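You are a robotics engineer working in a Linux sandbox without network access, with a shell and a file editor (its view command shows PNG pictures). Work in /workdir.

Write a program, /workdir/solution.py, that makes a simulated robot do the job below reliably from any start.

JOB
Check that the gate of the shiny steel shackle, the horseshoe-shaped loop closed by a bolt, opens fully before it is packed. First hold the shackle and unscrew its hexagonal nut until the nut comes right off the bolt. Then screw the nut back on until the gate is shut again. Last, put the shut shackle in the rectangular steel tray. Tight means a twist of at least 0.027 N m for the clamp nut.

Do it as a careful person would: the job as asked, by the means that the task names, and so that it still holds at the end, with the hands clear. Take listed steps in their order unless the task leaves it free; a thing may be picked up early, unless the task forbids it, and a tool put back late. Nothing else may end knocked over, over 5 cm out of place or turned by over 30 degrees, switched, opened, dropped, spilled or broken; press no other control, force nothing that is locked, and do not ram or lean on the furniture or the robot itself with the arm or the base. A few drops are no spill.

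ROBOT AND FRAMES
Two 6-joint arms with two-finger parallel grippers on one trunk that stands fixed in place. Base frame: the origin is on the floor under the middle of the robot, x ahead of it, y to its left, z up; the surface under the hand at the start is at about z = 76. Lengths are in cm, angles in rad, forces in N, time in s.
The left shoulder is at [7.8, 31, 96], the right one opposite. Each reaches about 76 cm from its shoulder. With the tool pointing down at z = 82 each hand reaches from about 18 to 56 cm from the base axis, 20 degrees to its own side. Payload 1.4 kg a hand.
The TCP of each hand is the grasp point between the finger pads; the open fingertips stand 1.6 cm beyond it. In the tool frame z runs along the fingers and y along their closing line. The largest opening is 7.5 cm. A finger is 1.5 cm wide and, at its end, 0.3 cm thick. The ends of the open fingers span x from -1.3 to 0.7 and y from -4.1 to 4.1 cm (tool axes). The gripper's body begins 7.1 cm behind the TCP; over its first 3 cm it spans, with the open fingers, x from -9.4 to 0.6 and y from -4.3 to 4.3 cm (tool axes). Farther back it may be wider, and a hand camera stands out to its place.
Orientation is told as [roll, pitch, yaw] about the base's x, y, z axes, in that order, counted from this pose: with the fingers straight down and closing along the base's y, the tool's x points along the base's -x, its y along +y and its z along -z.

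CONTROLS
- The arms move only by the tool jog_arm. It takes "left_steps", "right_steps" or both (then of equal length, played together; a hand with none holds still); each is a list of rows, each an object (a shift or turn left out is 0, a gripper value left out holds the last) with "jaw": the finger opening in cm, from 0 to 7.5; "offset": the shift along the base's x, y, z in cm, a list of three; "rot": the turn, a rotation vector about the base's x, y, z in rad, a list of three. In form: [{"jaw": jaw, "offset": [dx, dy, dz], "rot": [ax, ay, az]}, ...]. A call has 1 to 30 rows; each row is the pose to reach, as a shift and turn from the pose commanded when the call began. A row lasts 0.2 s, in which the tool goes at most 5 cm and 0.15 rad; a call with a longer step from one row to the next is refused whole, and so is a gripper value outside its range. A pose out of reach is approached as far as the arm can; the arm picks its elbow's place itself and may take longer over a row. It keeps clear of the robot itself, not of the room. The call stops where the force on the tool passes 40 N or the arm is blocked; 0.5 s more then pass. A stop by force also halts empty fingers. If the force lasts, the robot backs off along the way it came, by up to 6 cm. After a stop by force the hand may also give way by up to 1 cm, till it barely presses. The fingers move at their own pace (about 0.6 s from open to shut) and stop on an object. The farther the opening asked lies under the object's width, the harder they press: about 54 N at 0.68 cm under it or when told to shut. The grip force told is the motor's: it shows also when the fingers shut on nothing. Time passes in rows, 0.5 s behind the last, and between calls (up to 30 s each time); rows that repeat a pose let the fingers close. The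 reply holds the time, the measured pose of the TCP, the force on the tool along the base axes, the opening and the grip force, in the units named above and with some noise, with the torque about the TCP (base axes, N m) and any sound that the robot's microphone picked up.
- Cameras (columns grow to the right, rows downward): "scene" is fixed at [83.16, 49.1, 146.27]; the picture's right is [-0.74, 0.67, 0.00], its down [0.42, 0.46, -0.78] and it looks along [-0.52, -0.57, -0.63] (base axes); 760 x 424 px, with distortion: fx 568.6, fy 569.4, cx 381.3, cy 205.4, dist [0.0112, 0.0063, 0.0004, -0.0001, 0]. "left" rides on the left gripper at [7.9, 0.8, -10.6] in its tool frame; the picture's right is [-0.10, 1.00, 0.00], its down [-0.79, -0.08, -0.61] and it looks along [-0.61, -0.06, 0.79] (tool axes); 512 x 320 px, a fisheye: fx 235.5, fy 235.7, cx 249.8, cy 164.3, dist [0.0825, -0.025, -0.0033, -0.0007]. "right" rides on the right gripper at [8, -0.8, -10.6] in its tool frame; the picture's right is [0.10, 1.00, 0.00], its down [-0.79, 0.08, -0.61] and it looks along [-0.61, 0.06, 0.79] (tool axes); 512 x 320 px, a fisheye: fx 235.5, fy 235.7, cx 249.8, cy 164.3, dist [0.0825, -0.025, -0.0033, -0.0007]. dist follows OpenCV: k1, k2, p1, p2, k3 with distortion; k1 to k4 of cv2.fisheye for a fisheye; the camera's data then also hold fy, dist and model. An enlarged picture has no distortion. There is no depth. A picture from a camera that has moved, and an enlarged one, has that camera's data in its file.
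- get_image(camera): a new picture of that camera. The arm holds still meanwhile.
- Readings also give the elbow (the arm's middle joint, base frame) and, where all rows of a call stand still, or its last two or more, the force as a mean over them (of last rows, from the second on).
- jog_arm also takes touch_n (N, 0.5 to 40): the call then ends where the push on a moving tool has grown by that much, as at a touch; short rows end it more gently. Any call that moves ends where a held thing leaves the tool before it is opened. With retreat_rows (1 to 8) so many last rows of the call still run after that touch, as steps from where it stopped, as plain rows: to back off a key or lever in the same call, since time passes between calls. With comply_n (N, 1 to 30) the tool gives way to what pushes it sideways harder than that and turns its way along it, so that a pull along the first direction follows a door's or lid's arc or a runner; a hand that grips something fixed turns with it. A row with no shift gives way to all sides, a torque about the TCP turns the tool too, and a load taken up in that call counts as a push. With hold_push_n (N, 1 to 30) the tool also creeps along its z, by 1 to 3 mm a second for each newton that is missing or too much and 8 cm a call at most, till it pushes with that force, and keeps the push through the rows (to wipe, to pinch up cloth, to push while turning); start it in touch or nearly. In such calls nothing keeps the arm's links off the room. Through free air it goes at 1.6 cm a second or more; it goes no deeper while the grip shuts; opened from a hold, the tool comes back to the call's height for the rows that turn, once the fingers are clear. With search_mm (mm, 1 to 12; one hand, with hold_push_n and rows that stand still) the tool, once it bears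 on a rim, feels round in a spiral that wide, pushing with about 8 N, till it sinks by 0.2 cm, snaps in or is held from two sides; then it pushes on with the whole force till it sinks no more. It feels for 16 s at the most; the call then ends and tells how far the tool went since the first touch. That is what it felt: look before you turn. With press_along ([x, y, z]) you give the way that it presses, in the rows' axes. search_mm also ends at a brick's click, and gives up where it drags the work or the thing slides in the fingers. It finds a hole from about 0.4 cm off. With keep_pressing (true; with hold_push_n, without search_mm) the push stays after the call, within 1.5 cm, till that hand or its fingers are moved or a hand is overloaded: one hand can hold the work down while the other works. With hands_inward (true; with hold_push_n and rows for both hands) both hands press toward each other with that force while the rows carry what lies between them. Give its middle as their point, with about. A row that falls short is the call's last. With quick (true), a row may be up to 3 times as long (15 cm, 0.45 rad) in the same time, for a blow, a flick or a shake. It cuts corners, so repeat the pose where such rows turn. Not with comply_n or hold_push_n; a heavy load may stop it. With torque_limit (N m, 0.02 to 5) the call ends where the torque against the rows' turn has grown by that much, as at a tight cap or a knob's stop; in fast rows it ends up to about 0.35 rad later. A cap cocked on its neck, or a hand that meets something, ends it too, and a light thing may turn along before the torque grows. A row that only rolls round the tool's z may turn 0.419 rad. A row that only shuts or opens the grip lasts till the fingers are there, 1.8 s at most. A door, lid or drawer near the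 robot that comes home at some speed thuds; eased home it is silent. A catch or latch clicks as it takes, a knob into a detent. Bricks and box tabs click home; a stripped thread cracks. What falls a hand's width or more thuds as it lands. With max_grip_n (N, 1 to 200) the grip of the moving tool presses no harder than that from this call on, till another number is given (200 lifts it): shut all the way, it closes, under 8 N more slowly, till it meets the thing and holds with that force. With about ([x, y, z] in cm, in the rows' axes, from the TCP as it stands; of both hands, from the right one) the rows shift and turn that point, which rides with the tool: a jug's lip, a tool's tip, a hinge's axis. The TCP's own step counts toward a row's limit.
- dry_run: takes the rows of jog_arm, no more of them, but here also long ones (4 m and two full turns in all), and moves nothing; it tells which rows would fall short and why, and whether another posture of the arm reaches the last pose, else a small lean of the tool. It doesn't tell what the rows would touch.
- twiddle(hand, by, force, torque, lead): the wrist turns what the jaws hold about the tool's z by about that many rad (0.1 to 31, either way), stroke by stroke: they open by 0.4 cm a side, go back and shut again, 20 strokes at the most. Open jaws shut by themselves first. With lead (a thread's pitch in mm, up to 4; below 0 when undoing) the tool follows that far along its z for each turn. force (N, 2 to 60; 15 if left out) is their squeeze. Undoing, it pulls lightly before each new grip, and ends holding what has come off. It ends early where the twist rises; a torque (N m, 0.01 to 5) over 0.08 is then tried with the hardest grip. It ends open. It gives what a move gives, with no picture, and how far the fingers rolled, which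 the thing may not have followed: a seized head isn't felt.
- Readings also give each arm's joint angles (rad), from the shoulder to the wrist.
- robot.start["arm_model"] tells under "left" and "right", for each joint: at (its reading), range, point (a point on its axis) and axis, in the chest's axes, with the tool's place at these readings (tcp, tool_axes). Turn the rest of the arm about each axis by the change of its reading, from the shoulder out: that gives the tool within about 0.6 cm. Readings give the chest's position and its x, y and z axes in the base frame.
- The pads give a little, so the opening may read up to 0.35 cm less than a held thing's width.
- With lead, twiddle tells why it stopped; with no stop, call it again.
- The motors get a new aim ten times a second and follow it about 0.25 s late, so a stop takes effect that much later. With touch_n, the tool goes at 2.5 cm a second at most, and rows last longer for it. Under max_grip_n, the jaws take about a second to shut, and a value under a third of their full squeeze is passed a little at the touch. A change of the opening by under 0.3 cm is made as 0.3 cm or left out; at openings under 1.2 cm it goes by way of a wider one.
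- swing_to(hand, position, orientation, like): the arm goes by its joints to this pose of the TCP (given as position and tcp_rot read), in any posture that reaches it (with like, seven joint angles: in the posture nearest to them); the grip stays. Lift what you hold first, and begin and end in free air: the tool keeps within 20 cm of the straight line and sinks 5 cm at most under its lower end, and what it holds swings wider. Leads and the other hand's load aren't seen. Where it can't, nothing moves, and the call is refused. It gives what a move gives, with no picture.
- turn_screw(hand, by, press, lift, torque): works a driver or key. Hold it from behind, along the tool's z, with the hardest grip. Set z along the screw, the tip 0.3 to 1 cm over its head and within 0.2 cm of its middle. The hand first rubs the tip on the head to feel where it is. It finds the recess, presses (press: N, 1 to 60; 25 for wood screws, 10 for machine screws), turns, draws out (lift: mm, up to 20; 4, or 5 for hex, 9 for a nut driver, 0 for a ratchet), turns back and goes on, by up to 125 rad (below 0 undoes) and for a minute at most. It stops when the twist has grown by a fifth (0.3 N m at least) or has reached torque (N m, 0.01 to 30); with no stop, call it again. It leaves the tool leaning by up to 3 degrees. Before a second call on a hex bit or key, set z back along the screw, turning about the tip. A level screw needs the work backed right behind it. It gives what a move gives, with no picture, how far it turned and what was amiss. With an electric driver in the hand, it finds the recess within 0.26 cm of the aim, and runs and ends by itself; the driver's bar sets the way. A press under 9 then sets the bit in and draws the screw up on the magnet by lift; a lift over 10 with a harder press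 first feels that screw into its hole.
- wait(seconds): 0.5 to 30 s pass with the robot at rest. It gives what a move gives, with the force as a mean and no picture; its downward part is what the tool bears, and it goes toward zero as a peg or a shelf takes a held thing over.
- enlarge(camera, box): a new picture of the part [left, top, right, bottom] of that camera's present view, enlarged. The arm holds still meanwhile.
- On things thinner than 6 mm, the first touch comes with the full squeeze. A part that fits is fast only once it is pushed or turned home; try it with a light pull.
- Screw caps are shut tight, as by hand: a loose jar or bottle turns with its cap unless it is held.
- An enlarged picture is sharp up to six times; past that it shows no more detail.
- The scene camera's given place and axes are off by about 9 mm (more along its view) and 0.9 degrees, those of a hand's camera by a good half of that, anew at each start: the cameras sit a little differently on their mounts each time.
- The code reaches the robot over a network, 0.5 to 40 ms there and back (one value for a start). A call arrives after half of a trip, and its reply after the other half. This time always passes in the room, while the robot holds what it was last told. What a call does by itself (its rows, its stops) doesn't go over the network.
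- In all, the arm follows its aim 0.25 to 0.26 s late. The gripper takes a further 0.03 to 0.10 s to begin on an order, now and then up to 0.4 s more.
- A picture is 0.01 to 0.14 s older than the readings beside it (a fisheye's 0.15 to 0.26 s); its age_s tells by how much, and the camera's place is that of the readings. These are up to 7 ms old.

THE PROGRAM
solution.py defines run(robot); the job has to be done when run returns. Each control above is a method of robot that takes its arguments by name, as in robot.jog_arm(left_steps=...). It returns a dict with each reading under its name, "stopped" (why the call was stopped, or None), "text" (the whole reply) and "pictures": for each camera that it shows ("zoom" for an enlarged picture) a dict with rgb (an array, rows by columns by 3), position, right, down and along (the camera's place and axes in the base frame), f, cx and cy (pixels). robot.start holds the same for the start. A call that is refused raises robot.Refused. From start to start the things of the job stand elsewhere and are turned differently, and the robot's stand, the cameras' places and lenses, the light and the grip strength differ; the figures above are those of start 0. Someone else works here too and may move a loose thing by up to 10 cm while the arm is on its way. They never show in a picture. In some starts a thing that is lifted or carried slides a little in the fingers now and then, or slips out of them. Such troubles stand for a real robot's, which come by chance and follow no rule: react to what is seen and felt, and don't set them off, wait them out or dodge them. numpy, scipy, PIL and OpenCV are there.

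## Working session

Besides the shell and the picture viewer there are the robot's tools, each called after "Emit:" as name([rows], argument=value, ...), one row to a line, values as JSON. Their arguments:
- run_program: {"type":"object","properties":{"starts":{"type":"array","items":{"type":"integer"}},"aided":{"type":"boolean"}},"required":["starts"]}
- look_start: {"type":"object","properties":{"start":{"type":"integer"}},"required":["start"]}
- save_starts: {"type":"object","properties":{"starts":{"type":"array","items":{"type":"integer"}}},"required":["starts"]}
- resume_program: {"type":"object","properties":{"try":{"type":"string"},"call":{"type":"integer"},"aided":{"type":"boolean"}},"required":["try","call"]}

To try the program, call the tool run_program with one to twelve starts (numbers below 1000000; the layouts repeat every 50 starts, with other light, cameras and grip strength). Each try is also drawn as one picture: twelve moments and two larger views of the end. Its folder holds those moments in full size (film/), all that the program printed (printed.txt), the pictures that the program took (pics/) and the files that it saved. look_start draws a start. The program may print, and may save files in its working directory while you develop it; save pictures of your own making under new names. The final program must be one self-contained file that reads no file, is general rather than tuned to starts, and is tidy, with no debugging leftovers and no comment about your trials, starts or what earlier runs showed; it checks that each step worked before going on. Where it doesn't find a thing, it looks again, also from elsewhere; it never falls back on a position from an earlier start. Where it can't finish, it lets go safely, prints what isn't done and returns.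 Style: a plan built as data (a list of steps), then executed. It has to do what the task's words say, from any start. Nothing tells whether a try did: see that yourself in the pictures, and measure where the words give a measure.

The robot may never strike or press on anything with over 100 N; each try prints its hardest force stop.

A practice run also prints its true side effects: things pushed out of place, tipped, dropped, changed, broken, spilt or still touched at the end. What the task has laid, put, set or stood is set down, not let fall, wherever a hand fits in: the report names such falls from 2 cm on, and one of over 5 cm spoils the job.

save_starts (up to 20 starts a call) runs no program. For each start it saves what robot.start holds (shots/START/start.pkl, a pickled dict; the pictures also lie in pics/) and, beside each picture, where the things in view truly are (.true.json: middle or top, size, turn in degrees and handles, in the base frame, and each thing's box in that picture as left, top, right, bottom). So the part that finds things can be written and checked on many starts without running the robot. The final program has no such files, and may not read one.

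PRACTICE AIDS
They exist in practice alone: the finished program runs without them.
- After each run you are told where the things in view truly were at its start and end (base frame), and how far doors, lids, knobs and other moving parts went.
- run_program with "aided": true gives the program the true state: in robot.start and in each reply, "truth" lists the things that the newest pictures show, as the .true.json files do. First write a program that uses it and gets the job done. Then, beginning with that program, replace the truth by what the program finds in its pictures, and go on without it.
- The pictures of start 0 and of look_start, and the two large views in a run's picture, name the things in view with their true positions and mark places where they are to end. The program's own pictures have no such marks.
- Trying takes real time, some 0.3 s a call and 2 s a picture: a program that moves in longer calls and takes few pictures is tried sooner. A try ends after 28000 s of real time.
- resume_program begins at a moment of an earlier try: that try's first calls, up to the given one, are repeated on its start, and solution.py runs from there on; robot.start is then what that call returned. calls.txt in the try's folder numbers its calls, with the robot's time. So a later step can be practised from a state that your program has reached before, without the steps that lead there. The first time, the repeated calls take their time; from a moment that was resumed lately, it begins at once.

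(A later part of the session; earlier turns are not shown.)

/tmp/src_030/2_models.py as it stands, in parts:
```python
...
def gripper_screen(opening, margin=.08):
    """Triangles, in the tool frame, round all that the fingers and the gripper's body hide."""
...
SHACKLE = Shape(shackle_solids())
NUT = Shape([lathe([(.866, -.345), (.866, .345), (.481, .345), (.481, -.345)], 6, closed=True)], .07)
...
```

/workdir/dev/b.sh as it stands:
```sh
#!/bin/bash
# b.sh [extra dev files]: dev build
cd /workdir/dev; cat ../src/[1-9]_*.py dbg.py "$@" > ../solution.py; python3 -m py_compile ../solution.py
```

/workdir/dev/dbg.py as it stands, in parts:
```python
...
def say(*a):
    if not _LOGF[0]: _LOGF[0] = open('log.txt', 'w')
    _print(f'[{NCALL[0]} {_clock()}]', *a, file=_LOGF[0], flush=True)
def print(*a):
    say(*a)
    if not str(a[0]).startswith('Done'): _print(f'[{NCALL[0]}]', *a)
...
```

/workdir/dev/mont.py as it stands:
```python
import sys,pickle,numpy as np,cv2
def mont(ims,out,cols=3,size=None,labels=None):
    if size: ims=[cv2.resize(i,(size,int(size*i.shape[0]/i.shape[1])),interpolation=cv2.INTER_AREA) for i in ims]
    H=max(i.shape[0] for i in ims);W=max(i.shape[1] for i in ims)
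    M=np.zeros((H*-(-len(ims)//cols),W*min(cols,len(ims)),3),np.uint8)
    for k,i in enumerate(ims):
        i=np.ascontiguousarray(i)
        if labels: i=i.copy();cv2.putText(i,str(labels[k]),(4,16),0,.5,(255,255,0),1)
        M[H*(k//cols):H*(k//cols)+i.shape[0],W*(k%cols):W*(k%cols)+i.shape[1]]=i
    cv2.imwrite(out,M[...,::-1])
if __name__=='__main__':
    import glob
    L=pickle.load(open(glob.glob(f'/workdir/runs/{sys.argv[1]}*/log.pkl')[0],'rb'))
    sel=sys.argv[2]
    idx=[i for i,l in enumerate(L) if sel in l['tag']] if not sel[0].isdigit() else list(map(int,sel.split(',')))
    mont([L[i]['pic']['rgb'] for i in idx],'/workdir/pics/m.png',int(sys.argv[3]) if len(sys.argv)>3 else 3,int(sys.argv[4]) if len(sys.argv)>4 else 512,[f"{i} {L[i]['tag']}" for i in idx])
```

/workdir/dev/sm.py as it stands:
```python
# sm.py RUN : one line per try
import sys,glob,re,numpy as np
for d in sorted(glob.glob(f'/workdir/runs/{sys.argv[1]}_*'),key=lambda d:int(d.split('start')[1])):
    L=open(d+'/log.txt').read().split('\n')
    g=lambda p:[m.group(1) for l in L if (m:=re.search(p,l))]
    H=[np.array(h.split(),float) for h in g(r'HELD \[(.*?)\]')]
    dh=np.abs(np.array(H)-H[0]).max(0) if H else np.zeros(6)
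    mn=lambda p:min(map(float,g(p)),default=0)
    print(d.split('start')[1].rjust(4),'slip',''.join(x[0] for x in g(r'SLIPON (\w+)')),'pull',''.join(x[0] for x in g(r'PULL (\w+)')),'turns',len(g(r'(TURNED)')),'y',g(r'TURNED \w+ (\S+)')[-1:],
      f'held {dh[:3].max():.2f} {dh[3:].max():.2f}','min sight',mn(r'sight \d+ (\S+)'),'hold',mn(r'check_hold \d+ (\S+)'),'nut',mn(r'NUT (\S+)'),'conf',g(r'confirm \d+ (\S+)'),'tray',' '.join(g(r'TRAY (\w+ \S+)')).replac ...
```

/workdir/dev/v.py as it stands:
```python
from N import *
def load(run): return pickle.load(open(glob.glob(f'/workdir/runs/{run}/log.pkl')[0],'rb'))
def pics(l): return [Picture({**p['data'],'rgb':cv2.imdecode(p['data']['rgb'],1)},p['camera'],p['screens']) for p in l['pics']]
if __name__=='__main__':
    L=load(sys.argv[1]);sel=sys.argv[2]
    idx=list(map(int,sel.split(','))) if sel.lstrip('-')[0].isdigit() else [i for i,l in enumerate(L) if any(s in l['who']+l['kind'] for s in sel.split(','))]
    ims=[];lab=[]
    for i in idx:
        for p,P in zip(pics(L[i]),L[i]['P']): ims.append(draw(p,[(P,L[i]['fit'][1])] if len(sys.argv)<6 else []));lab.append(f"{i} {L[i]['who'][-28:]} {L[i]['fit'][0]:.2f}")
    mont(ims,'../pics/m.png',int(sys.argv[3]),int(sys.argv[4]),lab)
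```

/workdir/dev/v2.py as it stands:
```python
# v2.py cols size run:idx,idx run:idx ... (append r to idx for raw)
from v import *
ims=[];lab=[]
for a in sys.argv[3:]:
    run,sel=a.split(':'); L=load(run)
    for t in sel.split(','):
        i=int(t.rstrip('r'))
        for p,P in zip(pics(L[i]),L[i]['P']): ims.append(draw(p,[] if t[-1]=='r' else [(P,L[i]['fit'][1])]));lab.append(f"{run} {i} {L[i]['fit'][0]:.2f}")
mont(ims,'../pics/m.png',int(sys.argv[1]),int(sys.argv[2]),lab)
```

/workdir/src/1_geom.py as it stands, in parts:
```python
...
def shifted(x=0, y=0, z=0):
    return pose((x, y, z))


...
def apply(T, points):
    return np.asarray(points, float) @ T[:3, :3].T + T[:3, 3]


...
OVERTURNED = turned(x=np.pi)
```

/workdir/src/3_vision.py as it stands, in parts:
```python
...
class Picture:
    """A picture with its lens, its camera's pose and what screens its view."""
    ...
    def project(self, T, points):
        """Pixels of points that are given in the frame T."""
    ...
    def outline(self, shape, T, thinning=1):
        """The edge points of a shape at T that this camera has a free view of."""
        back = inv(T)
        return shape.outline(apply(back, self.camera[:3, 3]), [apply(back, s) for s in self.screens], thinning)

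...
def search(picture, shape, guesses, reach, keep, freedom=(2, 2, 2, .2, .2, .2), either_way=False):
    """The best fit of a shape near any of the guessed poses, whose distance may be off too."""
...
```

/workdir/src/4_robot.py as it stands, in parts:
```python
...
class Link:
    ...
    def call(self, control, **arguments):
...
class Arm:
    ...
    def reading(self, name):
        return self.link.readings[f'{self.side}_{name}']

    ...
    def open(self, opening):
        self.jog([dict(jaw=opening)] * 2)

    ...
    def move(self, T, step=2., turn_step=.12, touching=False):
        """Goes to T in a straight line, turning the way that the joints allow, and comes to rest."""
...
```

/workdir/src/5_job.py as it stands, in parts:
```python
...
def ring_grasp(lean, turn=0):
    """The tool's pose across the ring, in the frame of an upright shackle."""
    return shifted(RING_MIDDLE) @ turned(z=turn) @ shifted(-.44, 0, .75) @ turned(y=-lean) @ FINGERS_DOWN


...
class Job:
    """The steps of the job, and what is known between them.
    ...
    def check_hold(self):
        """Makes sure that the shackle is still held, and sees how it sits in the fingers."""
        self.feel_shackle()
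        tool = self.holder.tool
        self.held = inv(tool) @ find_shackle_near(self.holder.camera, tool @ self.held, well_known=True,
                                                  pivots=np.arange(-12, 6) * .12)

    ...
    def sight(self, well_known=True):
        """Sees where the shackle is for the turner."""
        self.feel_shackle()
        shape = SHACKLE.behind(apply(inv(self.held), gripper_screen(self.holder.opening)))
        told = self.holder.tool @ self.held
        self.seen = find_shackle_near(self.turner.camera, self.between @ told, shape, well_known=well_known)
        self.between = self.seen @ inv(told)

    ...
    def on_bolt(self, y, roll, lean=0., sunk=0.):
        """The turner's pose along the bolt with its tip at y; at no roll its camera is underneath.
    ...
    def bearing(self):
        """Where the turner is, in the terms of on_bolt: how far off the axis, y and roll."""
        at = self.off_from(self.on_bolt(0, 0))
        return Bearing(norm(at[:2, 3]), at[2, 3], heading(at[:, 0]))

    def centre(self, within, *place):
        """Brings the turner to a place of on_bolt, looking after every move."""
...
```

```bash
cd /workdir/dev && python3 sm.py 036; awk -F'[][ ]' '$2>=305 && $2<=380' ../runs/036_start101/log.txt | cut -c1-170
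```

```text
  59 slip T pull FFTF turns 27 y ['-2.593'] held 0.01 0.08 min sight 0.52 hold 0.75 nut 0.4 conf ['0.74'] tray s0.88 r0.77 s0.61 r0.68 s0.86
 100 slip T pull FFTF turns 26 y ['-2.603'] held 0.02 0.02 min sight 0.54 hold 0.62 nut 0.4 conf ['0.66'] tray s0.93 r0.92 s0.40 r0.76 s0.48 l0.44 r0.92
 101 slip T pull FTF turns 20 y ['-2.901'] held 0.35 0.50 min sight 0.18 hold 0.29 nut 0.53 conf [] tray s0.92 s0.91 s0.91 s0.91 s0.91
 102 slip T pull FTF turns 25 y ['-2.596'] held 0.01 0.04 min sight 0.52 hold 0.69 nut 0.47 conf ['0.73'] tray s0.88 r0.93 s0.81 s0.90
 103 slip T pull FFTF turns 28 y ['-2.601'] held 0.01 0.02 min sight 0.56 hold 0.73 nut 0.53 conf ['0.77'] tray s0.93 r0.92 s0.80 s0.92
 104 slip T pull FTF turns 25 y ['-2.603'] held 0.01 0.04 min sight 0.53 hold 0.71 nut 0.44 conf ['0.61'] tray s0.91 r0.95 s0.52 s0.85
 105 slip T pull FTF turns 26 y ['-2.605'] held 0.02 0.03 min sight 0.5 hold 0.68 nut 0.4 conf ['0.75'] tray s0.91 r0.88 s0.74 s0.92
 106 slip FT pull FFTF turns 26 y ['-2.603'] held 0.02 0.03 min sight 0.51 hold 0.72 nut 0.5 conf ['0.78'] tray s0.90 r0.92 s0.73 s0.89
 107 slip T pull FTF turns 25 y ['-2.605'] held 0.18 0.05 min sight 0.57 hold 0.68 nut 0.43 conf ['0.63'] tray s0.80 r0.94 s0.72 s0.89
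 108 slip FT pull FTF turns 25 y ['-2.602'] held 0.04 0.03 min sight 0.55 hold 0.73 nut 0.47 conf ['0.68'] tray s0.90 r0.91 s0.83 s0.91
 110 slip T pull FTF turns 25 y ['-2.599'] held 0.01 0.04 min sight 0.57 hold 0.69 nut 0.5 conf ['0.75'] tray s0.91 r0.95 s0.76 s0.91
 116 slip FT pull FFTF turns 26 y ['-2.601'] held 0.01 0.02 min sight 0.56 hold 0.71 nut 0.4 conf ['0.67'] tray s0.78 r0.61 s0.72 s0.79
[306 463.2]   #100 run_nut_down/turn_nut/grip_nut/centre/sight 50 0.65 d [ 0.033  0.033  0.071 -0.    -0.007 -0.002]
[306 463.2]      bearing [ 0.125 -3.841 -1.005]
[307 463.2]   #101 run_nut_down/turn_nut/grip_nut/read_nut/check_hold 50 0.78 d [-0.001  0.002  0.002 -0.     0.    -0.   ]
[307 463.2]   HELD [ 0.352 -0.001  0.215 -0.    -0.021 -0.001] 5.61 52.4
[308 463.2]   #102 NUT 0.66 [-0.002 -3.052 -0.001 -0.     0.283 -0.001]
[310 475.8] TURNED False -2.977 1.58 5.61
[313 483.3]   #103 run_nut_down/turn_nut/grip_nut/centre/sight 50 0.66 d [-0.04   0.055 -0.105  0.     0.006  0.001]
[313 483.3]      bearing [ 0.169 -4.053 -0.994]
[316 484.9]   #104 run_nut_down/turn_nut/grip_nut/centre/sight 50 0.66 d [ 0.041 -0.006 -0.075 -0.001  0.001 -0.   ]
[316 484.9]      bearing [ 0.043 -3.91  -0.994]
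[317 484.9]   #105 run_nut_down/turn_nut/grip_nut/read_nut/check_hold 50 0.78 d [ 0.004  0.001 -0.005 -0.001 -0.001 -0.   ]
[317 484.9]   HELD [ 0.355 -0.001  0.215 -0.001 -0.022 -0.001] 5.61 52.7
[318 484.9]   #106 NUT 0.61 [-0.003 -2.976 -0.004 -0.     0.3   -0.   ]
[320 497.7] TURNED False -2.901 1.58 5.61
[323 505.2]   #107 run_nut_down/turn_nut/grip_nut/centre/sight 50 0.18 d [-0.469 -0.201  0.253 -0.033 -0.024  0.036]
[324 505.2]   #108 run_nut_down/turn_nut/grip_nut/centre/sight 110 0.28 d [ 0.887 -0.07  -2.349  0.007 -0.044 -0.006]
[325 505.2]   #109 run_nut_down/turn_nut/grip_nut/centre/sight 170 0.36 d [-5.658 -5.894  1.237  0.12   0.281  0.858]
[325 505.2] Could not screw the nut down: the right camera does not show the shackle where it should be.
[327 514.6] STEP bring the free hand to the nut
[328 514.6]   #110 bring_hands_together/check_hold 50 0.29 d [-0.052 -0.007 -0.858 -0.021  0.069  0.004]
[329 514.6]   #111 bring_hands_together/check_hold 110 0.82 d [ 0.875  0.046 -2.358  0.002 -0.483 -0.008]
[329 514.6]   HELD [ 0.636  0.001  0.272  0.001 -0.504 -0.009] 5.63 52.2
[343 542.0]   LOWER 8.0:-0.13/-2 6.5:0.35/-2 5.0:0.10/1 4.0:-0.21/-0 3.4:-0.16/-0 2.8:-0.11/-1 2.2:-0.01/-1 1.6:0.04/-0 1.0:-0.00/0 0.4:0.05/0 -0.2:0.42/1 -0.8:0.97/3 -1.
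[345 547.5] Could not bring the free hand to the nut: the shackle has to be taken anew.
[348 553.3] STEP find the tray
[349 553.3]   #112 TRAY scene 0.91 [41.694 -7.034 76.     0.028  0.032  1.985]
[349 553.3] Done: find the tray.
[349 553.3] STEP find the shackle
[351 553.3]   #113 find_shackle/look_round/spot_shackle 120 0.76 d [ 3.076 -0.583  0.633 -0.056  0.011  0.896]
[351 553.3] Done: find the shackle.
[351 553.3] STEP take hold of the shackle
[353 553.3]   #114 take_hold/spot_shackle 120 0.76 d [ 3.01  -0.591  0.557 -0.056  0.013  0.896]
[355 563.4]   #115 take_hold 110 0.78 d [ 0.826  0.155  0.906  0.022 -0.069 -0.02 ]
[357 563.4]   #116 take_hold/spot_shackle 120 0.76 d [ 3.091 -0.583  0.654 -0.056  0.011  0.896]
[361 570.9]   #117 take_hold 50 0.74 d [-0.352 -0.116  0.039  0.     0.001  0.   ]
[364 572.9]   #118 take_hold 50 0.72 d [-0.196 -0.012 -0.092  0.001 -0.    -0.   ]
[368 576.0]   #119 take_hold 50 0.67 d [-0.08   0.024 -0.068  0.002 -0.001  0.003]
[371 578.2]   #120 take_hold 50 0.65 d [-0.059  0.004 -0.008 -0.001  0.001 -0.001]
[372 579.5] Could not take hold of the shackle: the shackle is not between the fingers.
[376 592.5] STEP find the tray
[377 592.5]   #121 TRAY scene 0.91 [41.759 -6.841 76.     0.028  0.03   1.987]
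[377 592.5] Done: find the tray.
[377 592.5] STEP find the shackle
[379 592.5]   #122 find_shackle/look_round/spot_shackle 120 0.28 d [-3.161 -0.825 -1.953 -2.516  1.847  0.05 ]
[380 592.5]   #123 find_shackle/look_round/spot_shackle 120 0.20 d [-1.698 -0.063 -6.849  0.04  -0.021 -1.295]
```

View /workdir/runs/036_start101/film.png

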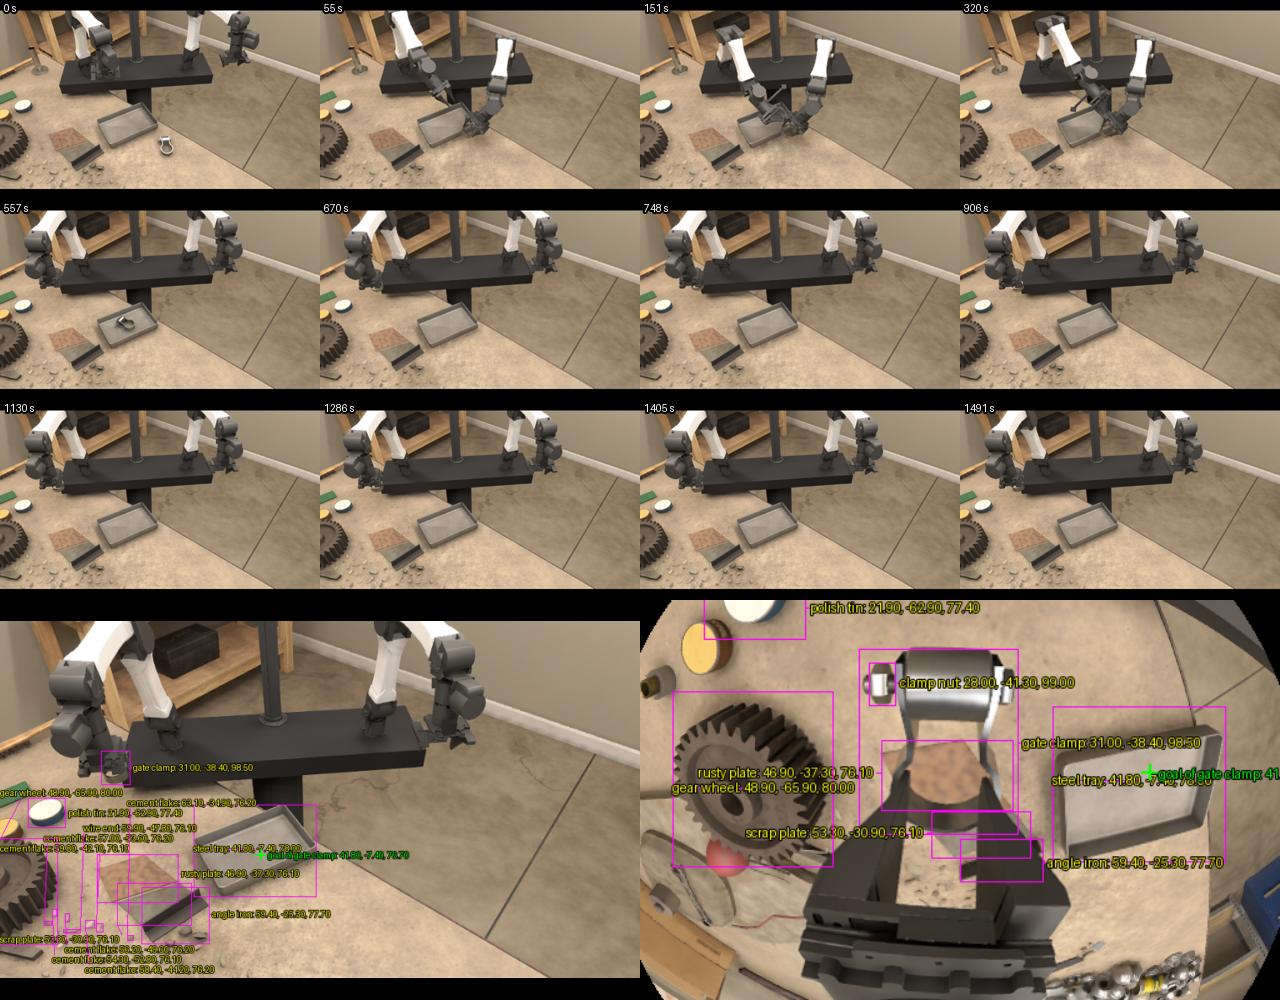

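```bash
cd /workdir/runs/036_start101; ls | head -30; sed -n '370,378p' calls.txt | cut -c1-400; awk -F'[][ ]' '$2<=320' log.txt | grep HELD | awk 'NR%4==1' | cut -c1-120; sed -n '319,326p' calls.txt | cut -c1-300
```

```text
calls.txt
film
film.png
log.pkl
log.txt
pics
printed.txt
solution.py
state_0.pkl
state_1.pkl
state_15.pkl
state_216.pkl
state_222.pkl
state_241.pkl
state_3.pkl
state_327.pkl
state_348.pkl
state_349.pkl
state_351.pkl
state_376.pkl
state_377.pkl
state_40.pkl
state_538.pkl
state_539.pkl
state_54.pkl
state_700.pkl
370 578.2 s jog_arm
371 578.3 s enlarge
372 579.5 s jog_arm
373 585.2 s jog_arm
374 586.0 s jog_arm
375 588.6 s jog_arm
376 592.5 s jog_arm
377 592.6 s get_image
378 593.1 s get_image
[40 47.0]   HELD [ 0.281 -0.003  0.216 -0.    -0.006  0.003] 5.61 52.5
[82 95.4]   HELD [ 0.283 -0.001  0.216 -0.001 -0.013  0.004] 5.61 52.9
[135 174.2]   HELD [ 0.3   -0.     0.216 -0.    -0.014  0.008] 5.61 52.6
[189 252.8]   HELD [ 0.318  0.003  0.218 -0.    -0.016  0.006] 5.61 52.4
[219 316.6]   HELD [ 0.332 -0.     0.218 -0.    -0.016  0.003] 5.61 52.7
[274 399.8]   HELD [ 0.348 -0.     0.215 -0.    -0.014  0.   ] 5.61 52.4
[317 484.9]   HELD [ 0.355 -0.001  0.215 -0.001 -0.022 -0.001] 5.61 52.7
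319 486.7 s jog_arm
320 497.7 s jog_arm
321 498.8 s jog_arm
322 505.2 s jog_arm
323 505.2 s enlarge
324 505.3 s enlarge
325 506.0 s enlarge
326 511.9 s jog_arm
```

```bash
cd /workdir/dev; python3 v2.py 4 380 036_start101:104,105,107,111,117,119,120 2>&1 | tail -3
```

```text
(no output)
```

View /workdir/pics/m.png

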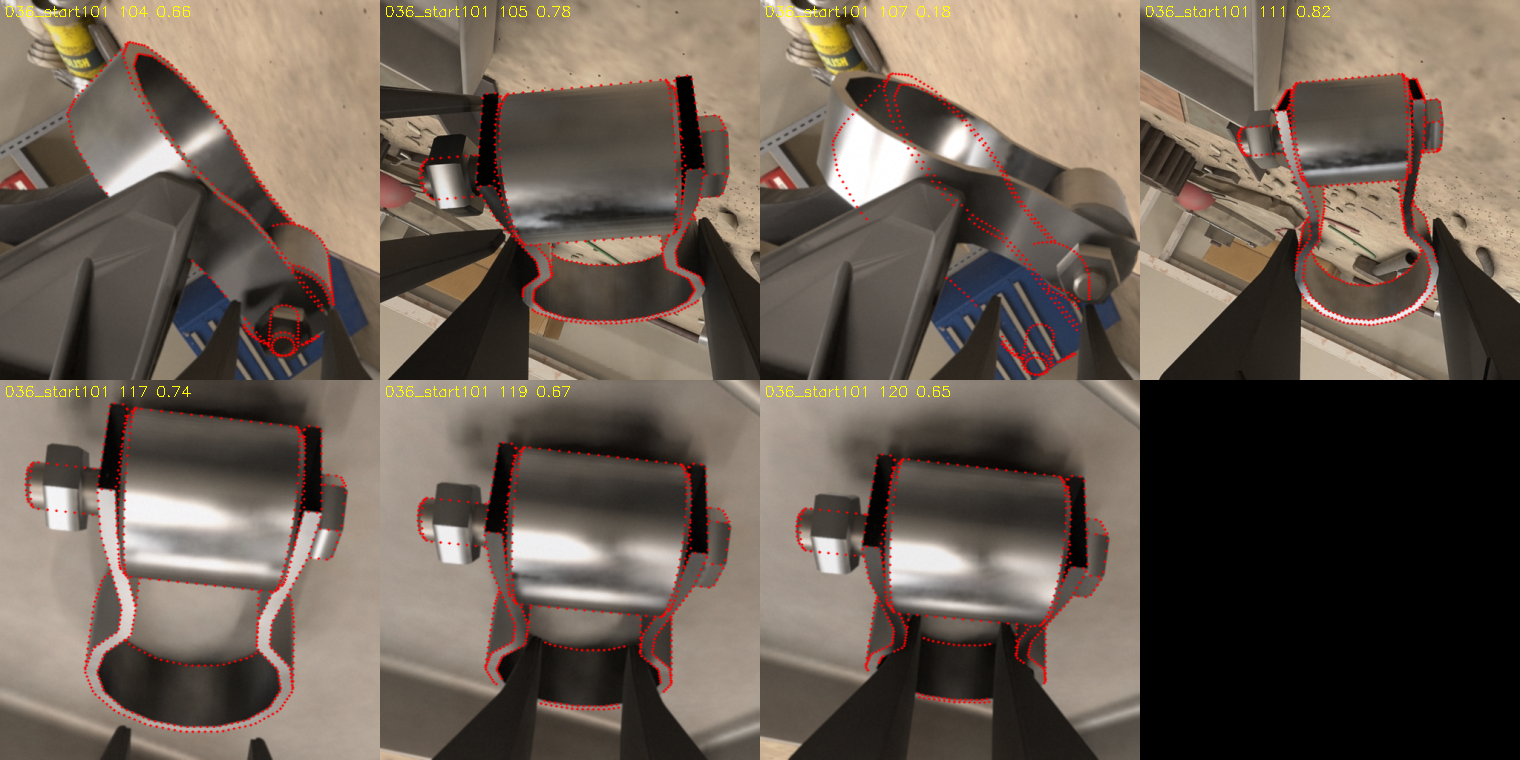

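```bash
cd /workdir/dev; cp ../runs/036_start101/state_241.pkl ../runs/036_start101/state_321.pkl; cat > x9.py <<'E'
RESUME = ('036_start101', 321)
def exp(self):
    self.turner.command = self.turner.angles + self.turner.sag
    for k in range(14):
        self.check_hold(); say(self.turner.opening, self.holder.reading('contact_force'), self.holder.reading('position')); self.scene.link.call('wait', seconds=1)
    self.sight(); self.centre(.18, -3.87, -1); self.check_hold()
    for k in range(20):
        self.check_hold(); self.scene.link.call('wait', seconds=30)
    raise SystemExit
PLAN = [PLAN[0]._replace(action=exp, gives='x', needed_for='x')]
E
./b.sh x9.py; for s in 107 59 102; do grep HELD ../runs/036_start$s/log.txt | python3 -c "
import sys,re,numpy as np
p=None
for l in sys.stdin:
    h=np.array(re.search(r'HELD \[(.*?)\]',l).group(1).split(),float)
    if p is None or np.abs(h-p).max()>.018: print($s,l.strip()[:100])
    p=h
"; done
```

```text
107 [36 42.9]   HELD [-0.084  0.001 -0.125 -0.     0.001 -0.004] 5.61 54.7
107 [187 297.1]   HELD [-0.107  0.004 -0.291  0.002 -0.041 -0.013] 5.61 54.9
59 [45 53.2]   HELD [-0.029  0.     0.04   0.002 -0.001  0.005] 5.61 52.9
59 [358 605.9]   HELD [-0.029  0.001  0.026 -0.001 -0.081 -0.004] 5.61 53.5
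102 [42 48.2]   HELD [-0.038 -0.    -0.051  0.001  0.     0.005] 5.62 52.2
```

Emit:
resume_program(try="036_start101", call=321)

```text
start 101: the program ran to its end; ended at 1154 s after 86 calls; force stops 0; side effects: gate clamp is still touched; picture: runs/037_start101/film.png
truly, at the start (base frame, cm): gate clamp middle [57.1, 9.6, 77.4], turned 0.0 degrees; steel tray middle [41.8, -7.4, 78.0], turned -66.0 degrees; rusty plate middle [46.9, -37.3, 76.1], turned -135.0 degrees; scrap plate middle [53.3, -30.9, 76.1], turned -135.0 degrees; angle iron middle [59.4, -25.3, 77.7], turned 126.0 degrees; clamp nut middle [53.8, 7.5, 77.6], turned 0.0 degrees; stone chip middle [63.0, -23.3, 76.8], turned -104.0 degrees; stone chip middle [64.6, -19.9, 76.7], turned -78.0 degrees; stone chip middle [65.5, -26.3, 76.5], turned -125.0 degrees; stone chip middle [67.2, -20.2, 76.4], turned -62.0 degrees; stone chip middle [67.4, -23.7, 76.3], turned -29.0 degrees; cement flake middle [63.1, -34.9, 76.2], turned -46.0 degrees
truly, at the end (base frame, cm): gate clamp middle [54.5, 2.8, 87.0], turned -39.0 degrees; steel tray middle [41.8, -7.4, 78.0], turned -66.0 degrees; clamp nut middle [50.4, 3.2, 87.6], turned 89.0 degrees; stone chip middle [70.9, -15.0, 76.3], turned -170.0 degrees; stone chip middle [75.5, -10.7, 76.4], turned 155.0 degrees; stone chip middle [64.6, -19.9, 76.7], turned -78.0 degrees; stone chip middle [67.2, -20.2, 76.4], turned -62.0 degrees; stone chip middle [63.0, -23.3, 76.8], turned -104.0 degrees; stone chip middle [71.4, -20.7, 76.3], turned -85.0 degrees; angle iron middle [59.4, -25.3, 77.7], turned 126.0 degrees; stone chip middle [67.4, -23.7, 76.3], turned -29.0 degrees; stone chip middle [70.4, -23.8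, 76.3], turned -46.0 degrees; stone chip middle [65.5, -26.3, 76.5], turned -125.0 degrees; stone chip middle [87.2, 7.1, 76.3], turned 24.0 degrees; cement flake middle [70.0, -27.0, 76.2], turned -83.0 degrees; stone chip middle [68.6, -28.2, 76.4], turned -41.0 degrees
[407] real 636 cpu 7
```

```bash
cd /workdir/dev; grep HELD ../runs/037_start101/log.txt | cut -c1-110 | awk 'NR%3==1 || (NR>12&&NR<18)'; grep -E "sight" ../runs/037_start101/log.txt | cut -c1-150; awk -F'[][ ]' '$2>=178 && $2<=188' ../runs/036_start107/log.txt | cut -c1-150;  awk -F'[][ ]' '$2>=348 && $2<=359' ../runs/036_start59/log.txt | cut -c1-150
```

```text
[323 499.9]   HELD [ 0.354 -0.     0.216 -0.    -0.023 -0.001] 5.61 52.8
[329 504.9]   HELD [ 0.354 -0.001  0.215 -0.    -0.023 -0.001] 5.61 52.4
[335 509.9]   HELD [ 0.354 -0.001  0.216 -0.    -0.024 -0.001] 5.61 52.7
[341 514.9]   HELD [ 0.355 -0.001  0.216 -0.    -0.024 -0.001] 5.61 52.5
[347 519.9]   HELD [ 0.355 -0.001  0.216 -0.    -0.024 -0.001] 5.61 53.0
[349 521.5]   HELD [ 0.355 -0.     0.215 -0.    -0.024 -0.001] 5.61 53.1
[367 540.2]   HELD [ 0.36  -0.     0.215 -0.    -0.029 -0.002] 5.61 53.1
[368 540.2]   HELD [ 0.359 -0.     0.213 -0.    -0.028 -0.002] 5.61 53.1
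[370 571.1]   HELD [ 0.361 -0.     0.212 -0.    -0.028 -0.002] 5.61 52.8
[374 632.5]   HELD [ 0.361 -0.     0.212 -0.    -0.027 -0.002] 5.61 52.9
[380 724.5]   HELD [ 0.365 -0.     0.213 -0.    -0.026 -0.002] 5.61 52.5
[386 816.6]   HELD [ 0.368 -0.     0.212 -0.    -0.026 -0.002] 5.61 52.5
[392 908.8]   HELD [ 0.37  -0.     0.212 -0.    -0.027 -0.002] 5.61 52.7
[398 1000.9]   HELD [ 0.373  0.001  0.212 -0.    -0.029 -0.003] 5.61 52.4
[404 1093.0]   HELD [ 0.376  0.001  0.21   0.    -0.031 -0.003] 5.61 52.9
[351 523.2]   #14 sight 50 0.60 d [ 0.078 -0.411  0.017  0.    -0.012  0.006]
[356 532.7]   #15 centre/sight 50 0.67 d [ 0.143  0.279 -0.126  0.001  0.002 -0.003]
[361 537.0]   #16 centre/sight 50 0.68 d [ 0.059  0.082 -0.033 -0.     0.002 -0.007]
[366 540.2]   #17 centre/sight 50 0.67 d [-0.067 -0.012 -0.115 -0.004  0.     0.008]
[183 295.5]   #63 run_nut_down/turn_nut/grip_nut/centre/sight 50 0.66 d [ 0.092 -0.109 -0.325  0.002 -0.024 -0.009]
[183 295.5]      bearing [ 0.273 -3.754 -1.005]
[186 297.1]   #64 run_nut_down/turn_nut/grip_nut/centre/sight 50 0.65 d [-0.007  0.068 -0.025 -0.002 -0.    -0.   ]
[186 297.1]      bearing [ 0.132 -4.35  -1.002]
[187 297.1]   #65 run_nut_down/turn_nut/grip_nut/read_nut/check_hold 50 0.72 d [-0.027  0.044 -0.271  0.001 -0.021 -0.008]
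[187 297.1]   HELD [-0.107  0.004 -0.291  0.002 -0.041 -0.013] 5.61 54.9
[188 297.1]   #66 NUT 0.61 [-0.003 -3.433 -0.002  0.001  0.975 -0.001]
[348 595.3]   #121 tighten/sight 50 0.77 d [ 0.152  0.014 -0.016 -0.007 -0.001 -0.001]
[348 595.3]      bearing [ 0.283 -3.842 -0.411]
[350 596.7]   #122 tighten/read_nut/check_hold 50 0.76 d [-0.001  0.     0.003  0.     0.001 -0.   ]
[350 596.7]   HELD [-0.034  0.001  0.036  0.001 -0.042  0.003] 5.61 52.6
[351 596.7]   #123 NUT 0.49 [-0.    -2.608  0.    -0.     0.409 -0.   ]
[353 598.0]   #124 tighten/read_nut/check_hold 50 0.77 d [ 0.001  0.     0.    -0.     0.    -0.   ]
[353 598.0]   HELD [-0.033  0.001  0.036  0.    -0.042  0.003] 5.61 52.7
[354 598.0]   #125 NUT 0.40 [-0.002 -2.603 -0.001  0.     0.326  0.   ]
[354 598.0] Done: tighten the nut.
[354 598.0] STEP take the free hand away
[356 604.8] Done: take the free hand away.
[356 604.8] STEP lay the shackle in the tray
[358 605.9]   #126 lay_in_tray/check_hold 50 0.78 d [ 0.007  0.036 -0.211 -0.001 -0.039 -0.007]
[358 605.9]   HELD [-0.029  0.001  0.026 -0.001 -0.081 -0.004] 5.61 53.5
[359 605.9]   #127 TRAY right 0.77 [ 40.56  -21.278  76.     -0.025   0.006   2.366]
```

```bash
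cd /workdir/dev; cat > x9.py <<'E'
RESUME = ('036_start101', 321)
def exp(self):
    L = pickle.load(open('/workdir/dev/seen104.pkl', 'rb'))
    self.turner.command = self.turner.angles + self.turner.sag
    self.seen = L; self.nut_in_hand = None
    say(np.array(self.bearing()))
    self.turner.move(self.on_bolt(-3.87, -1), .6); self.check_hold(); say(np.array(self.bearing()))
    for k in range(3):
        for r in (2.14, -1):
            self.turner.move(self.on_bolt(-3.87, r), .6); self.check_hold(); say(np.array(self.bearing()))
    raise SystemExit
PLAN = [PLAN[0]._replace(action=exp, gives='x', needed_for='x')]
E
python3 - <<'E'
import pickle
L=pickle.load(open('/workdir/runs/036_start101/log.pkl','rb')); pickle.dump(L[104]['fit'][1],open('/workdir/dev/seen104.pkl','wb'))
E
./b.sh x9.py
```

```text
(no output)
```

Emit:
resume_program(try="036_start101", call=321)

```text
start 101: the program ran to its end; ended at 566 s after 23 calls; force stops 0; side effects: gate clamp is still touched; picture: runs/038_start101/film.png
truly, at the start (base frame, cm): gate clamp middle [57.1, 9.6, 77.4], turned 0.0 degrees; steel tray middle [41.8, -7.4, 78.0], turned -66.0 degrees; rusty plate middle [46.9, -37.3, 76.1], turned -135.0 degrees; scrap plate middle [53.3, -30.9, 76.1], turned -135.0 degrees; angle iron middle [59.4, -25.3, 77.7], turned 126.0 degrees; clamp nut middle [53.8, 7.5, 77.6], turned 0.0 degrees; stone chip middle [63.0, -23.3, 76.8], turned -104.0 degrees; stone chip middle [64.6, -19.9, 76.7], turned -78.0 degrees; stone chip middle [65.5, -26.3, 76.5], turned -125.0 degrees; stone chip middle [67.2, -20.2, 76.4], turned -62.0 degrees; stone chip middle [67.4, -23.7, 76.3], turned -29.0 degrees; cement flake middle [63.1, -34.9, 76.2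], turned -46.0 degrees
truly, at the end (base frame, cm): gate clamp middle [54.5, 3.5, 86.3], turned -41.0 degrees; steel tray middle [41.8, -7.4, 78.0], turned -66.0 degrees; clamp nut middle [50.5, 4.1, 87.1], turned 93.0 degrees; stone chip middle [70.9, -15.0, 76.3], turned -170.0 degrees; stone chip middle [75.5, -10.7, 76.4], turned 155.0 degrees; stone chip middle [64.6, -19.9, 76.7], turned -78.0 degrees; stone chip middle [67.2, -20.2, 76.4], turned -62.0 degrees; stone chip middle [63.0, -23.3, 76.8], turned -104.0 degrees; stone chip middle [71.4, -20.7, 76.3], turned -85.0 degrees; angle iron middle [59.4, -25.3, 77.7], turned 126.0 degrees; stone chip middle [67.4, -23.7, 76.3], turned -29.0 degrees; stone chip middle [70.4, -23.8, 76.3], turned -46.0 degrees; stone chip middle [65.5, -26.3, 76.5], turned -125.0 degrees; stone chip middle [87.2, 7.1, 76.3], turned 24.0 degrees; cement flake middle [70.0, -27.0, 76.2], turned -83.0 degrees; sheet offcut middle [88.7, 10.6, 76.1], turned -135.0 degrees
[328] Could not find the tray: the right arm was stopped in row 4 (right hand): the held thing left the tool; the commanded pose is now the measured one.
[344] real 82 cpu 5
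```

```bash
cd /workdir/dev; cat ../runs/038_start101/log.txt | grep -v "#" | cut -c1-110
```

```text
[322 499.9] [ 0.291 -3.773  2.137]
[324 506.2]   HELD [ 0.361 -0.     0.214 -0.    -0.031 -0.001] 5.61 52.7
[324 506.2] [ 0.674 -3.676 -0.992]
[327 512.8]   HELD [ 0.309  0.     0.208 -0.     0.057 -0.007] 5.61 53.1
[327 512.8] [ 0.833 -3.794  2.098]
[328 517.5]    >> ['stopped in row 4 (right hand): the held thing left the tool; the commanded pose is now the
[328 517.5] Could not find the tray: the right arm was stopped in row 4 (right hand): the held thing left the 
[330 521.4] [  0.709 -10.724   1.77 ]
[332 527.2]   HELD [ 0.308  0.002  0.213 -0.     0.056 -0.007] 5.61 52.7
[332 527.2] [ 0.412 -4.289 -1.004]
[334 533.7]   HELD [ 0.307  0.001  0.213 -0.     0.055 -0.007] 5.61 52.7
[334 533.7] [ 0.352 -4.083  2.136]
[336 540.2]   HELD [ 0.307  0.002  0.213 -0.     0.055 -0.007] 5.61 52.6
[336 540.2] [ 0.179 -3.953 -0.999]
[338 546.7]   HELD [ 0.307  0.001  0.213 -0.     0.054 -0.007] 5.61 52.8
[338 546.7] [ 0.316 -3.976  2.133]
[340 553.2]   HELD [ 0.308  0.002  0.212 -0.     0.053 -0.007] 5.61 52.6
[340 553.2] [ 0.224 -3.874 -0.999]
[342 559.8]   HELD [ 0.307  0.001  0.213 -0.     0.053 -0.007] 5.61 52.8
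[342 559.8] [ 0.233 -3.963  2.139]
[344 566.3]   HELD [ 0.307  0.002  0.213  0.     0.052 -0.007] 5.61 52.8
[344 566.3] [ 0.181 -3.834 -0.997]
[344 566.3] real 82 cpu 5
```

```bash
cd /workdir/dev; cat N.py; python3 - <<'E'
from N import *
import pickle
st=pickle.load(open('/workdir/shots/0/start.pkl','rb'))
class Rb: start=st
job=Job(Rb)
for arm in job.arms:
  for lean in np.arange(-1.2,1.5,.15):
    held=inv(ring_grasp(lean)) @ (np.eye(4) if arm.side=='left' else OVERTURNED)
    pic=Picture(arm.camera.lens,arm.camera.mount,[gripper_screen(5.6),apply(held,SHACKLE.triangles)])
    out=[]
    for y in (-2.62,-3.5,-5,-6):
        T=held@shifted(y=y); n=len(pic.outline(NUT,T)[0]); n0=len(NUT.outline(apply(inv(T),pic.camera[:3,3]))[0]); out.append(f'{n/n0:.2f} {pic.project(T,[0,0,0]).round()}')
    print(arm.side,f'{lean:.2f}',*out, apply(held,[0,0,0]).round(1))
E
```

```text
import glob, json, sys, pickle, time
for f in sorted(glob.glob('/workdir/src/[1-9]_*.py')): exec(compile(open(f).read(), f, 'exec'))
from mont import mont
np.set_printoptions(precision=3, suppress=True, linewidth=170)
def draw(pic, items, scale=1):
    im = cv2.resize(pic.rgb, None, fx=scale, fy=scale, interpolation=cv2.INTER_CUBIC)
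    for (shape, T), col in zip(items, [(255, 0, 0), (0, 255, 0), (0, 200, 255), (255, 255, 0), (255, 0, 255)] * 3):
        if T is None: continue
        P = pic.outline(shape, T)[0] if isinstance(shape, Shape) else shape
        for u, v in np.clip(pic.project(T, P), -1e4, 1e4): cv2.circle(im, (int(((u + .5) * scale - .5) * 16), int(((v + .5) * scale - .5) * 16)), 18, col, -1, cv2.LINE_AA, 4)
    return im
def shot(i):
    return pickle.load(open(f'/workdir/shots/{i}/start.pkl', 'rb')), {x['name']: x for x in json.load(open(f'/workdir/shots/{i}/pics/000_scene.true.json'))['things']}
ALL = list(range(20)) + list(range(50, 70))
left -1.20 0.74 [213. 114.] 0.79 [201. 115.] 1.00 [181. 117.] 1.00 [168. 119.] [1.  0.  4.7]
left -1.05 0.72 [211. 106.] 0.78 [198. 107.] 1.00 [178. 110.] 1.00 [165. 112.] [1.7 0.  4.5]
left -0.90 0.65 [208.  99.] 0.75 [196. 100.] 1.00 [175. 103.] 1.00 [161. 105.] [2.4 0.  4.2]
left -0.75 0.67 [206.  93.] 0.78 [192.  94.] 1.00 [171.  97.] 1.00 [157.  99.] [3.  0.  3.8]
left -0.60 0.65 [203.  87.] 0.78 [189.  89.] 1.00 [167.  93.] 1.00 [152.  95.] [3.5 0.  3.3]
left -0.45 0.64 [200.  83.] 0.81 [185.  85.] 1.00 [162.  89.] 1.00 [147.  91.] [4.  0.  2.7]
left -0.30 0.58 [196.  81.] 0.80 [181.  83.] 1.00 [157.  87.] 1.00 [142.  90.] [4.3 0.  2.1]
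left -0.15 0.53 [193.  80.] 0.80 [177.  82.] 1.00 [152.  86.] 1.00 [136.  89.] [4.6 0.  1.5]
left -0.00 0.49 [189.  81.] 0.78 [173.  83.] 1.00 [146.  88.] 1.00 [130.  91.] [4.8 0.  0.8]
left 0.15 0.46 [186.  84.] 0.77 [168.  87.] 1.00 [141.  92.] 1.00 [124.  95.] [4.8 0.  0. ]
left 0.30 0.44 [182.  91.] 0.77 [164.  93.] 1.00 [135.  98.] 1.00 [118. 102.] [ 4.8  0.  -0.7]
left 0.45 0.37 [179. 100.] 0.78 [160. 103.] 1.00 [130. 108.] 1.00 [112. 111.] [ 4.6  0.  -1.4]
left 0.60 0.37 [176. 112.] 0.79 [157. 115.] 1.00 [126. 120.] 1.00 [107. 123.] [ 4.3  0.  -2.1]
left 0.75 0.36 [174. 127.] 0.78 [154. 130.] 1.00 [122. 134.] 1.00 [104. 137.] [ 4.   0.  -2.7]
left 0.90 0.35 [174. 145.] 0.76 [153. 147.] 1.00 [121. 151.] 1.00 [102. 153.] [ 3.5  0.  -3.3]
left 1.05 0.35 [174. 164.] 0.77 [153. 165.] 1.00 [121. 168.] 1.00 [102. 170.] [ 3.   0.  -3.7]
left 1.20 0.35 [176. 183.] 0.78 [155. 184.] 1.00 [123. 186.] 1.00 [104. 187.] [ 2.4  0.  -4.2]
left 1.35 0.35 [179. 200.] 0.78 [159. 201.] 1.00 [126. 202.] 1.00 [107. 203.] [ 1.8  0.  -4.5]
left 1.50 0.32 [183. 216.] 0.63 [163. 217.] 0.74 [131. 217.] 0.98 [113. 217.] [ 1.1  0.  -4.7]
right -1.20 0.73 [288. 113.] 0.79 [300. 114.] 1.00 [320. 117.] 1.00 [332. 118.] [1.  0.  4.7]
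right -1.05 0.70 [290. 105.] 0.78 [302. 107.] 1.00 [323. 110.] 1.00 [336. 111.] [1.7 0.  4.5]
right -0.90 0.65 [293.  98.] 0.74 [305. 100.] 1.00 [326. 103.] 1.00 [339. 105.] [2.4 0.  4.2]
right -0.75 0.66 [295.  92.] 0.78 [308.  94.] 1.00 [330.  97.] 1.00 [344.  99.] [3.  0.  3.8]
right -0.60 0.65 [298.  87.] 0.78 [312.  89.] 1.00 [334.  92.] 1.00 [348.  95.] [3.5 0.  3.3]
right -0.45 0.62 [301.  83.] 0.80 [316.  85.] 1.00 [339.  89.] 1.00 [354.  91.] [4.  0.  2.7]
right -0.30 0.56 [305.  80.] 0.80 [320.  82.] 1.00 [344.  86.] 1.00 [359.  89.] [4.3 0.  2.1]
right -0.15 0.52 [308.  79.] 0.80 [324.  82.] 1.00 [349.  86.] 1.00 [365.  89.] [4.6 0.  1.5]
right -0.00 0.49 [312.  80.] 0.78 [329.  83.] 1.00 [355.  88.] 1.00 [371.  91.] [4.8 0.  0.8]
right 0.15 0.46 [316.  84.] 0.77 [333.  87.] 1.00 [361.  91.] 1.00 [378.  95.] [4.8 0.  0. ]
right 0.30 0.43 [319.  90.] 0.77 [338.  93.] 1.00 [366.  98.] 1.00 [384. 101.] [ 4.8  0.  -0.7]
right 0.45 0.37 [323.  99.] 0.77 [342. 102.] 1.00 [371. 107.] 1.00 [389. 110.] [ 4.6  0.  -1.4]
right 0.60 0.36 [325. 111.] 0.79 [345. 114.] 1.00 [376. 119.] 1.00 [394. 122.] [ 4.3  0.  -2.1]
right 0.75 0.36 [327. 127.] 0.78 [348. 129.] 1.00 [379. 133.] 1.00 [398. 136.] [ 4.   0.  -2.7]
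right 0.90 0.35 [328. 144.] 0.76 [349. 146.] 1.00 [381. 150.] 1.00 [400. 152.] [ 3.5  0.  -3.3]
right 1.05 0.35 [328. 163.] 0.75 [348. 165.] 1.00 [381. 167.] 1.00 [400. 169.] [ 3.   0.  -3.7]
right 1.20 0.34 [326. 182.] 0.78 [346. 183.] 1.00 [379. 185.] 1.00 [398. 186.] [ 2.4  0.  -4.2]
right 1.35 0.35 [323. 200.] 0.78 [343. 201.] 1.00 [375. 202.] 1.00 [394. 202.] [ 1.8  0.  -4.5]
right 1.50 0.32 [319. 215.] 0.63 [339. 216.] 0.75 [370. 217.] 0.98 [389. 217.] [ 1.1  0.  -4.7]
```

```bash
cd /workdir/dev; python3 - <<'E'
import glob,re,numpy as np
D=[];S={}
for d in glob.glob('../runs/0[23]*_*/log.txt'):
    t=open(d).read()
    m=re.search(r'bring_hands_together/sight 110 (\S+) d \[(.*?)\]',t)
    if m: v=np.array(m.group(2).split(),float); D.append((np.linalg.norm(v[:3]),np.linalg.norm(v[3:]),float(m.group(1))))
    for who,r,s in re.findall(r'#\d+ (\S+) (\d+) (\S+) d',t):
        S.setdefault((who.split('/')[-1],r),[]).append(float(s))
D=np.array(D); print(len(D),D.max(0),D.min(0),D.mean(0))
for k,v in S.items(): print(k,len(v),np.percentile(v,[0,1,5,50,100]).round(2))
E
```

```text
43 [2.71822405 0.17736685 0.78      ] [0.24522031 0.04388622 0.62      ] [1.39165231 0.08305593 0.70046512]
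('spot_shackle', '120') 349 [0.   0.   0.14 0.23 0.81]
('take_hold', '110') 44 [0.3  0.32 0.69 0.72 0.78]
('take_hold', '50') 186 [0.65 0.67 0.69 0.73 0.8 ]
('check_hold', '50') 1093 [0.2  0.67 0.69 0.75 0.82]
('sight', '110') 105 [0.28 0.52 0.62 0.71 0.79]
('sight', '50') 1156 [0.18 0.52 0.54 0.63 0.81]
('confirm', '110') 30 [0.39 0.4  0.42 0.68 0.78]
('spot_shackle', '50') 346 [0.07 0.1  0.12 0.18 0.81]
('take_hold', '10') 31 [0.31 0.42 0.66 0.68 0.73]
('check_hold', '110') 5 [0.38 0.39 0.45 0.77 0.82]
('take_hold', '170') 2 [0.7  0.7  0.7  0.74 0.77]
('confirm', '170') 5 [0.41 0.41 0.42 0.47 0.5 ]
('sight', '170') 1 [0.36 0.36 0.36 0.36 0.36]
('check_hold', '170') 1 [0.71 0.71 0.71 0.71 0.71]
```

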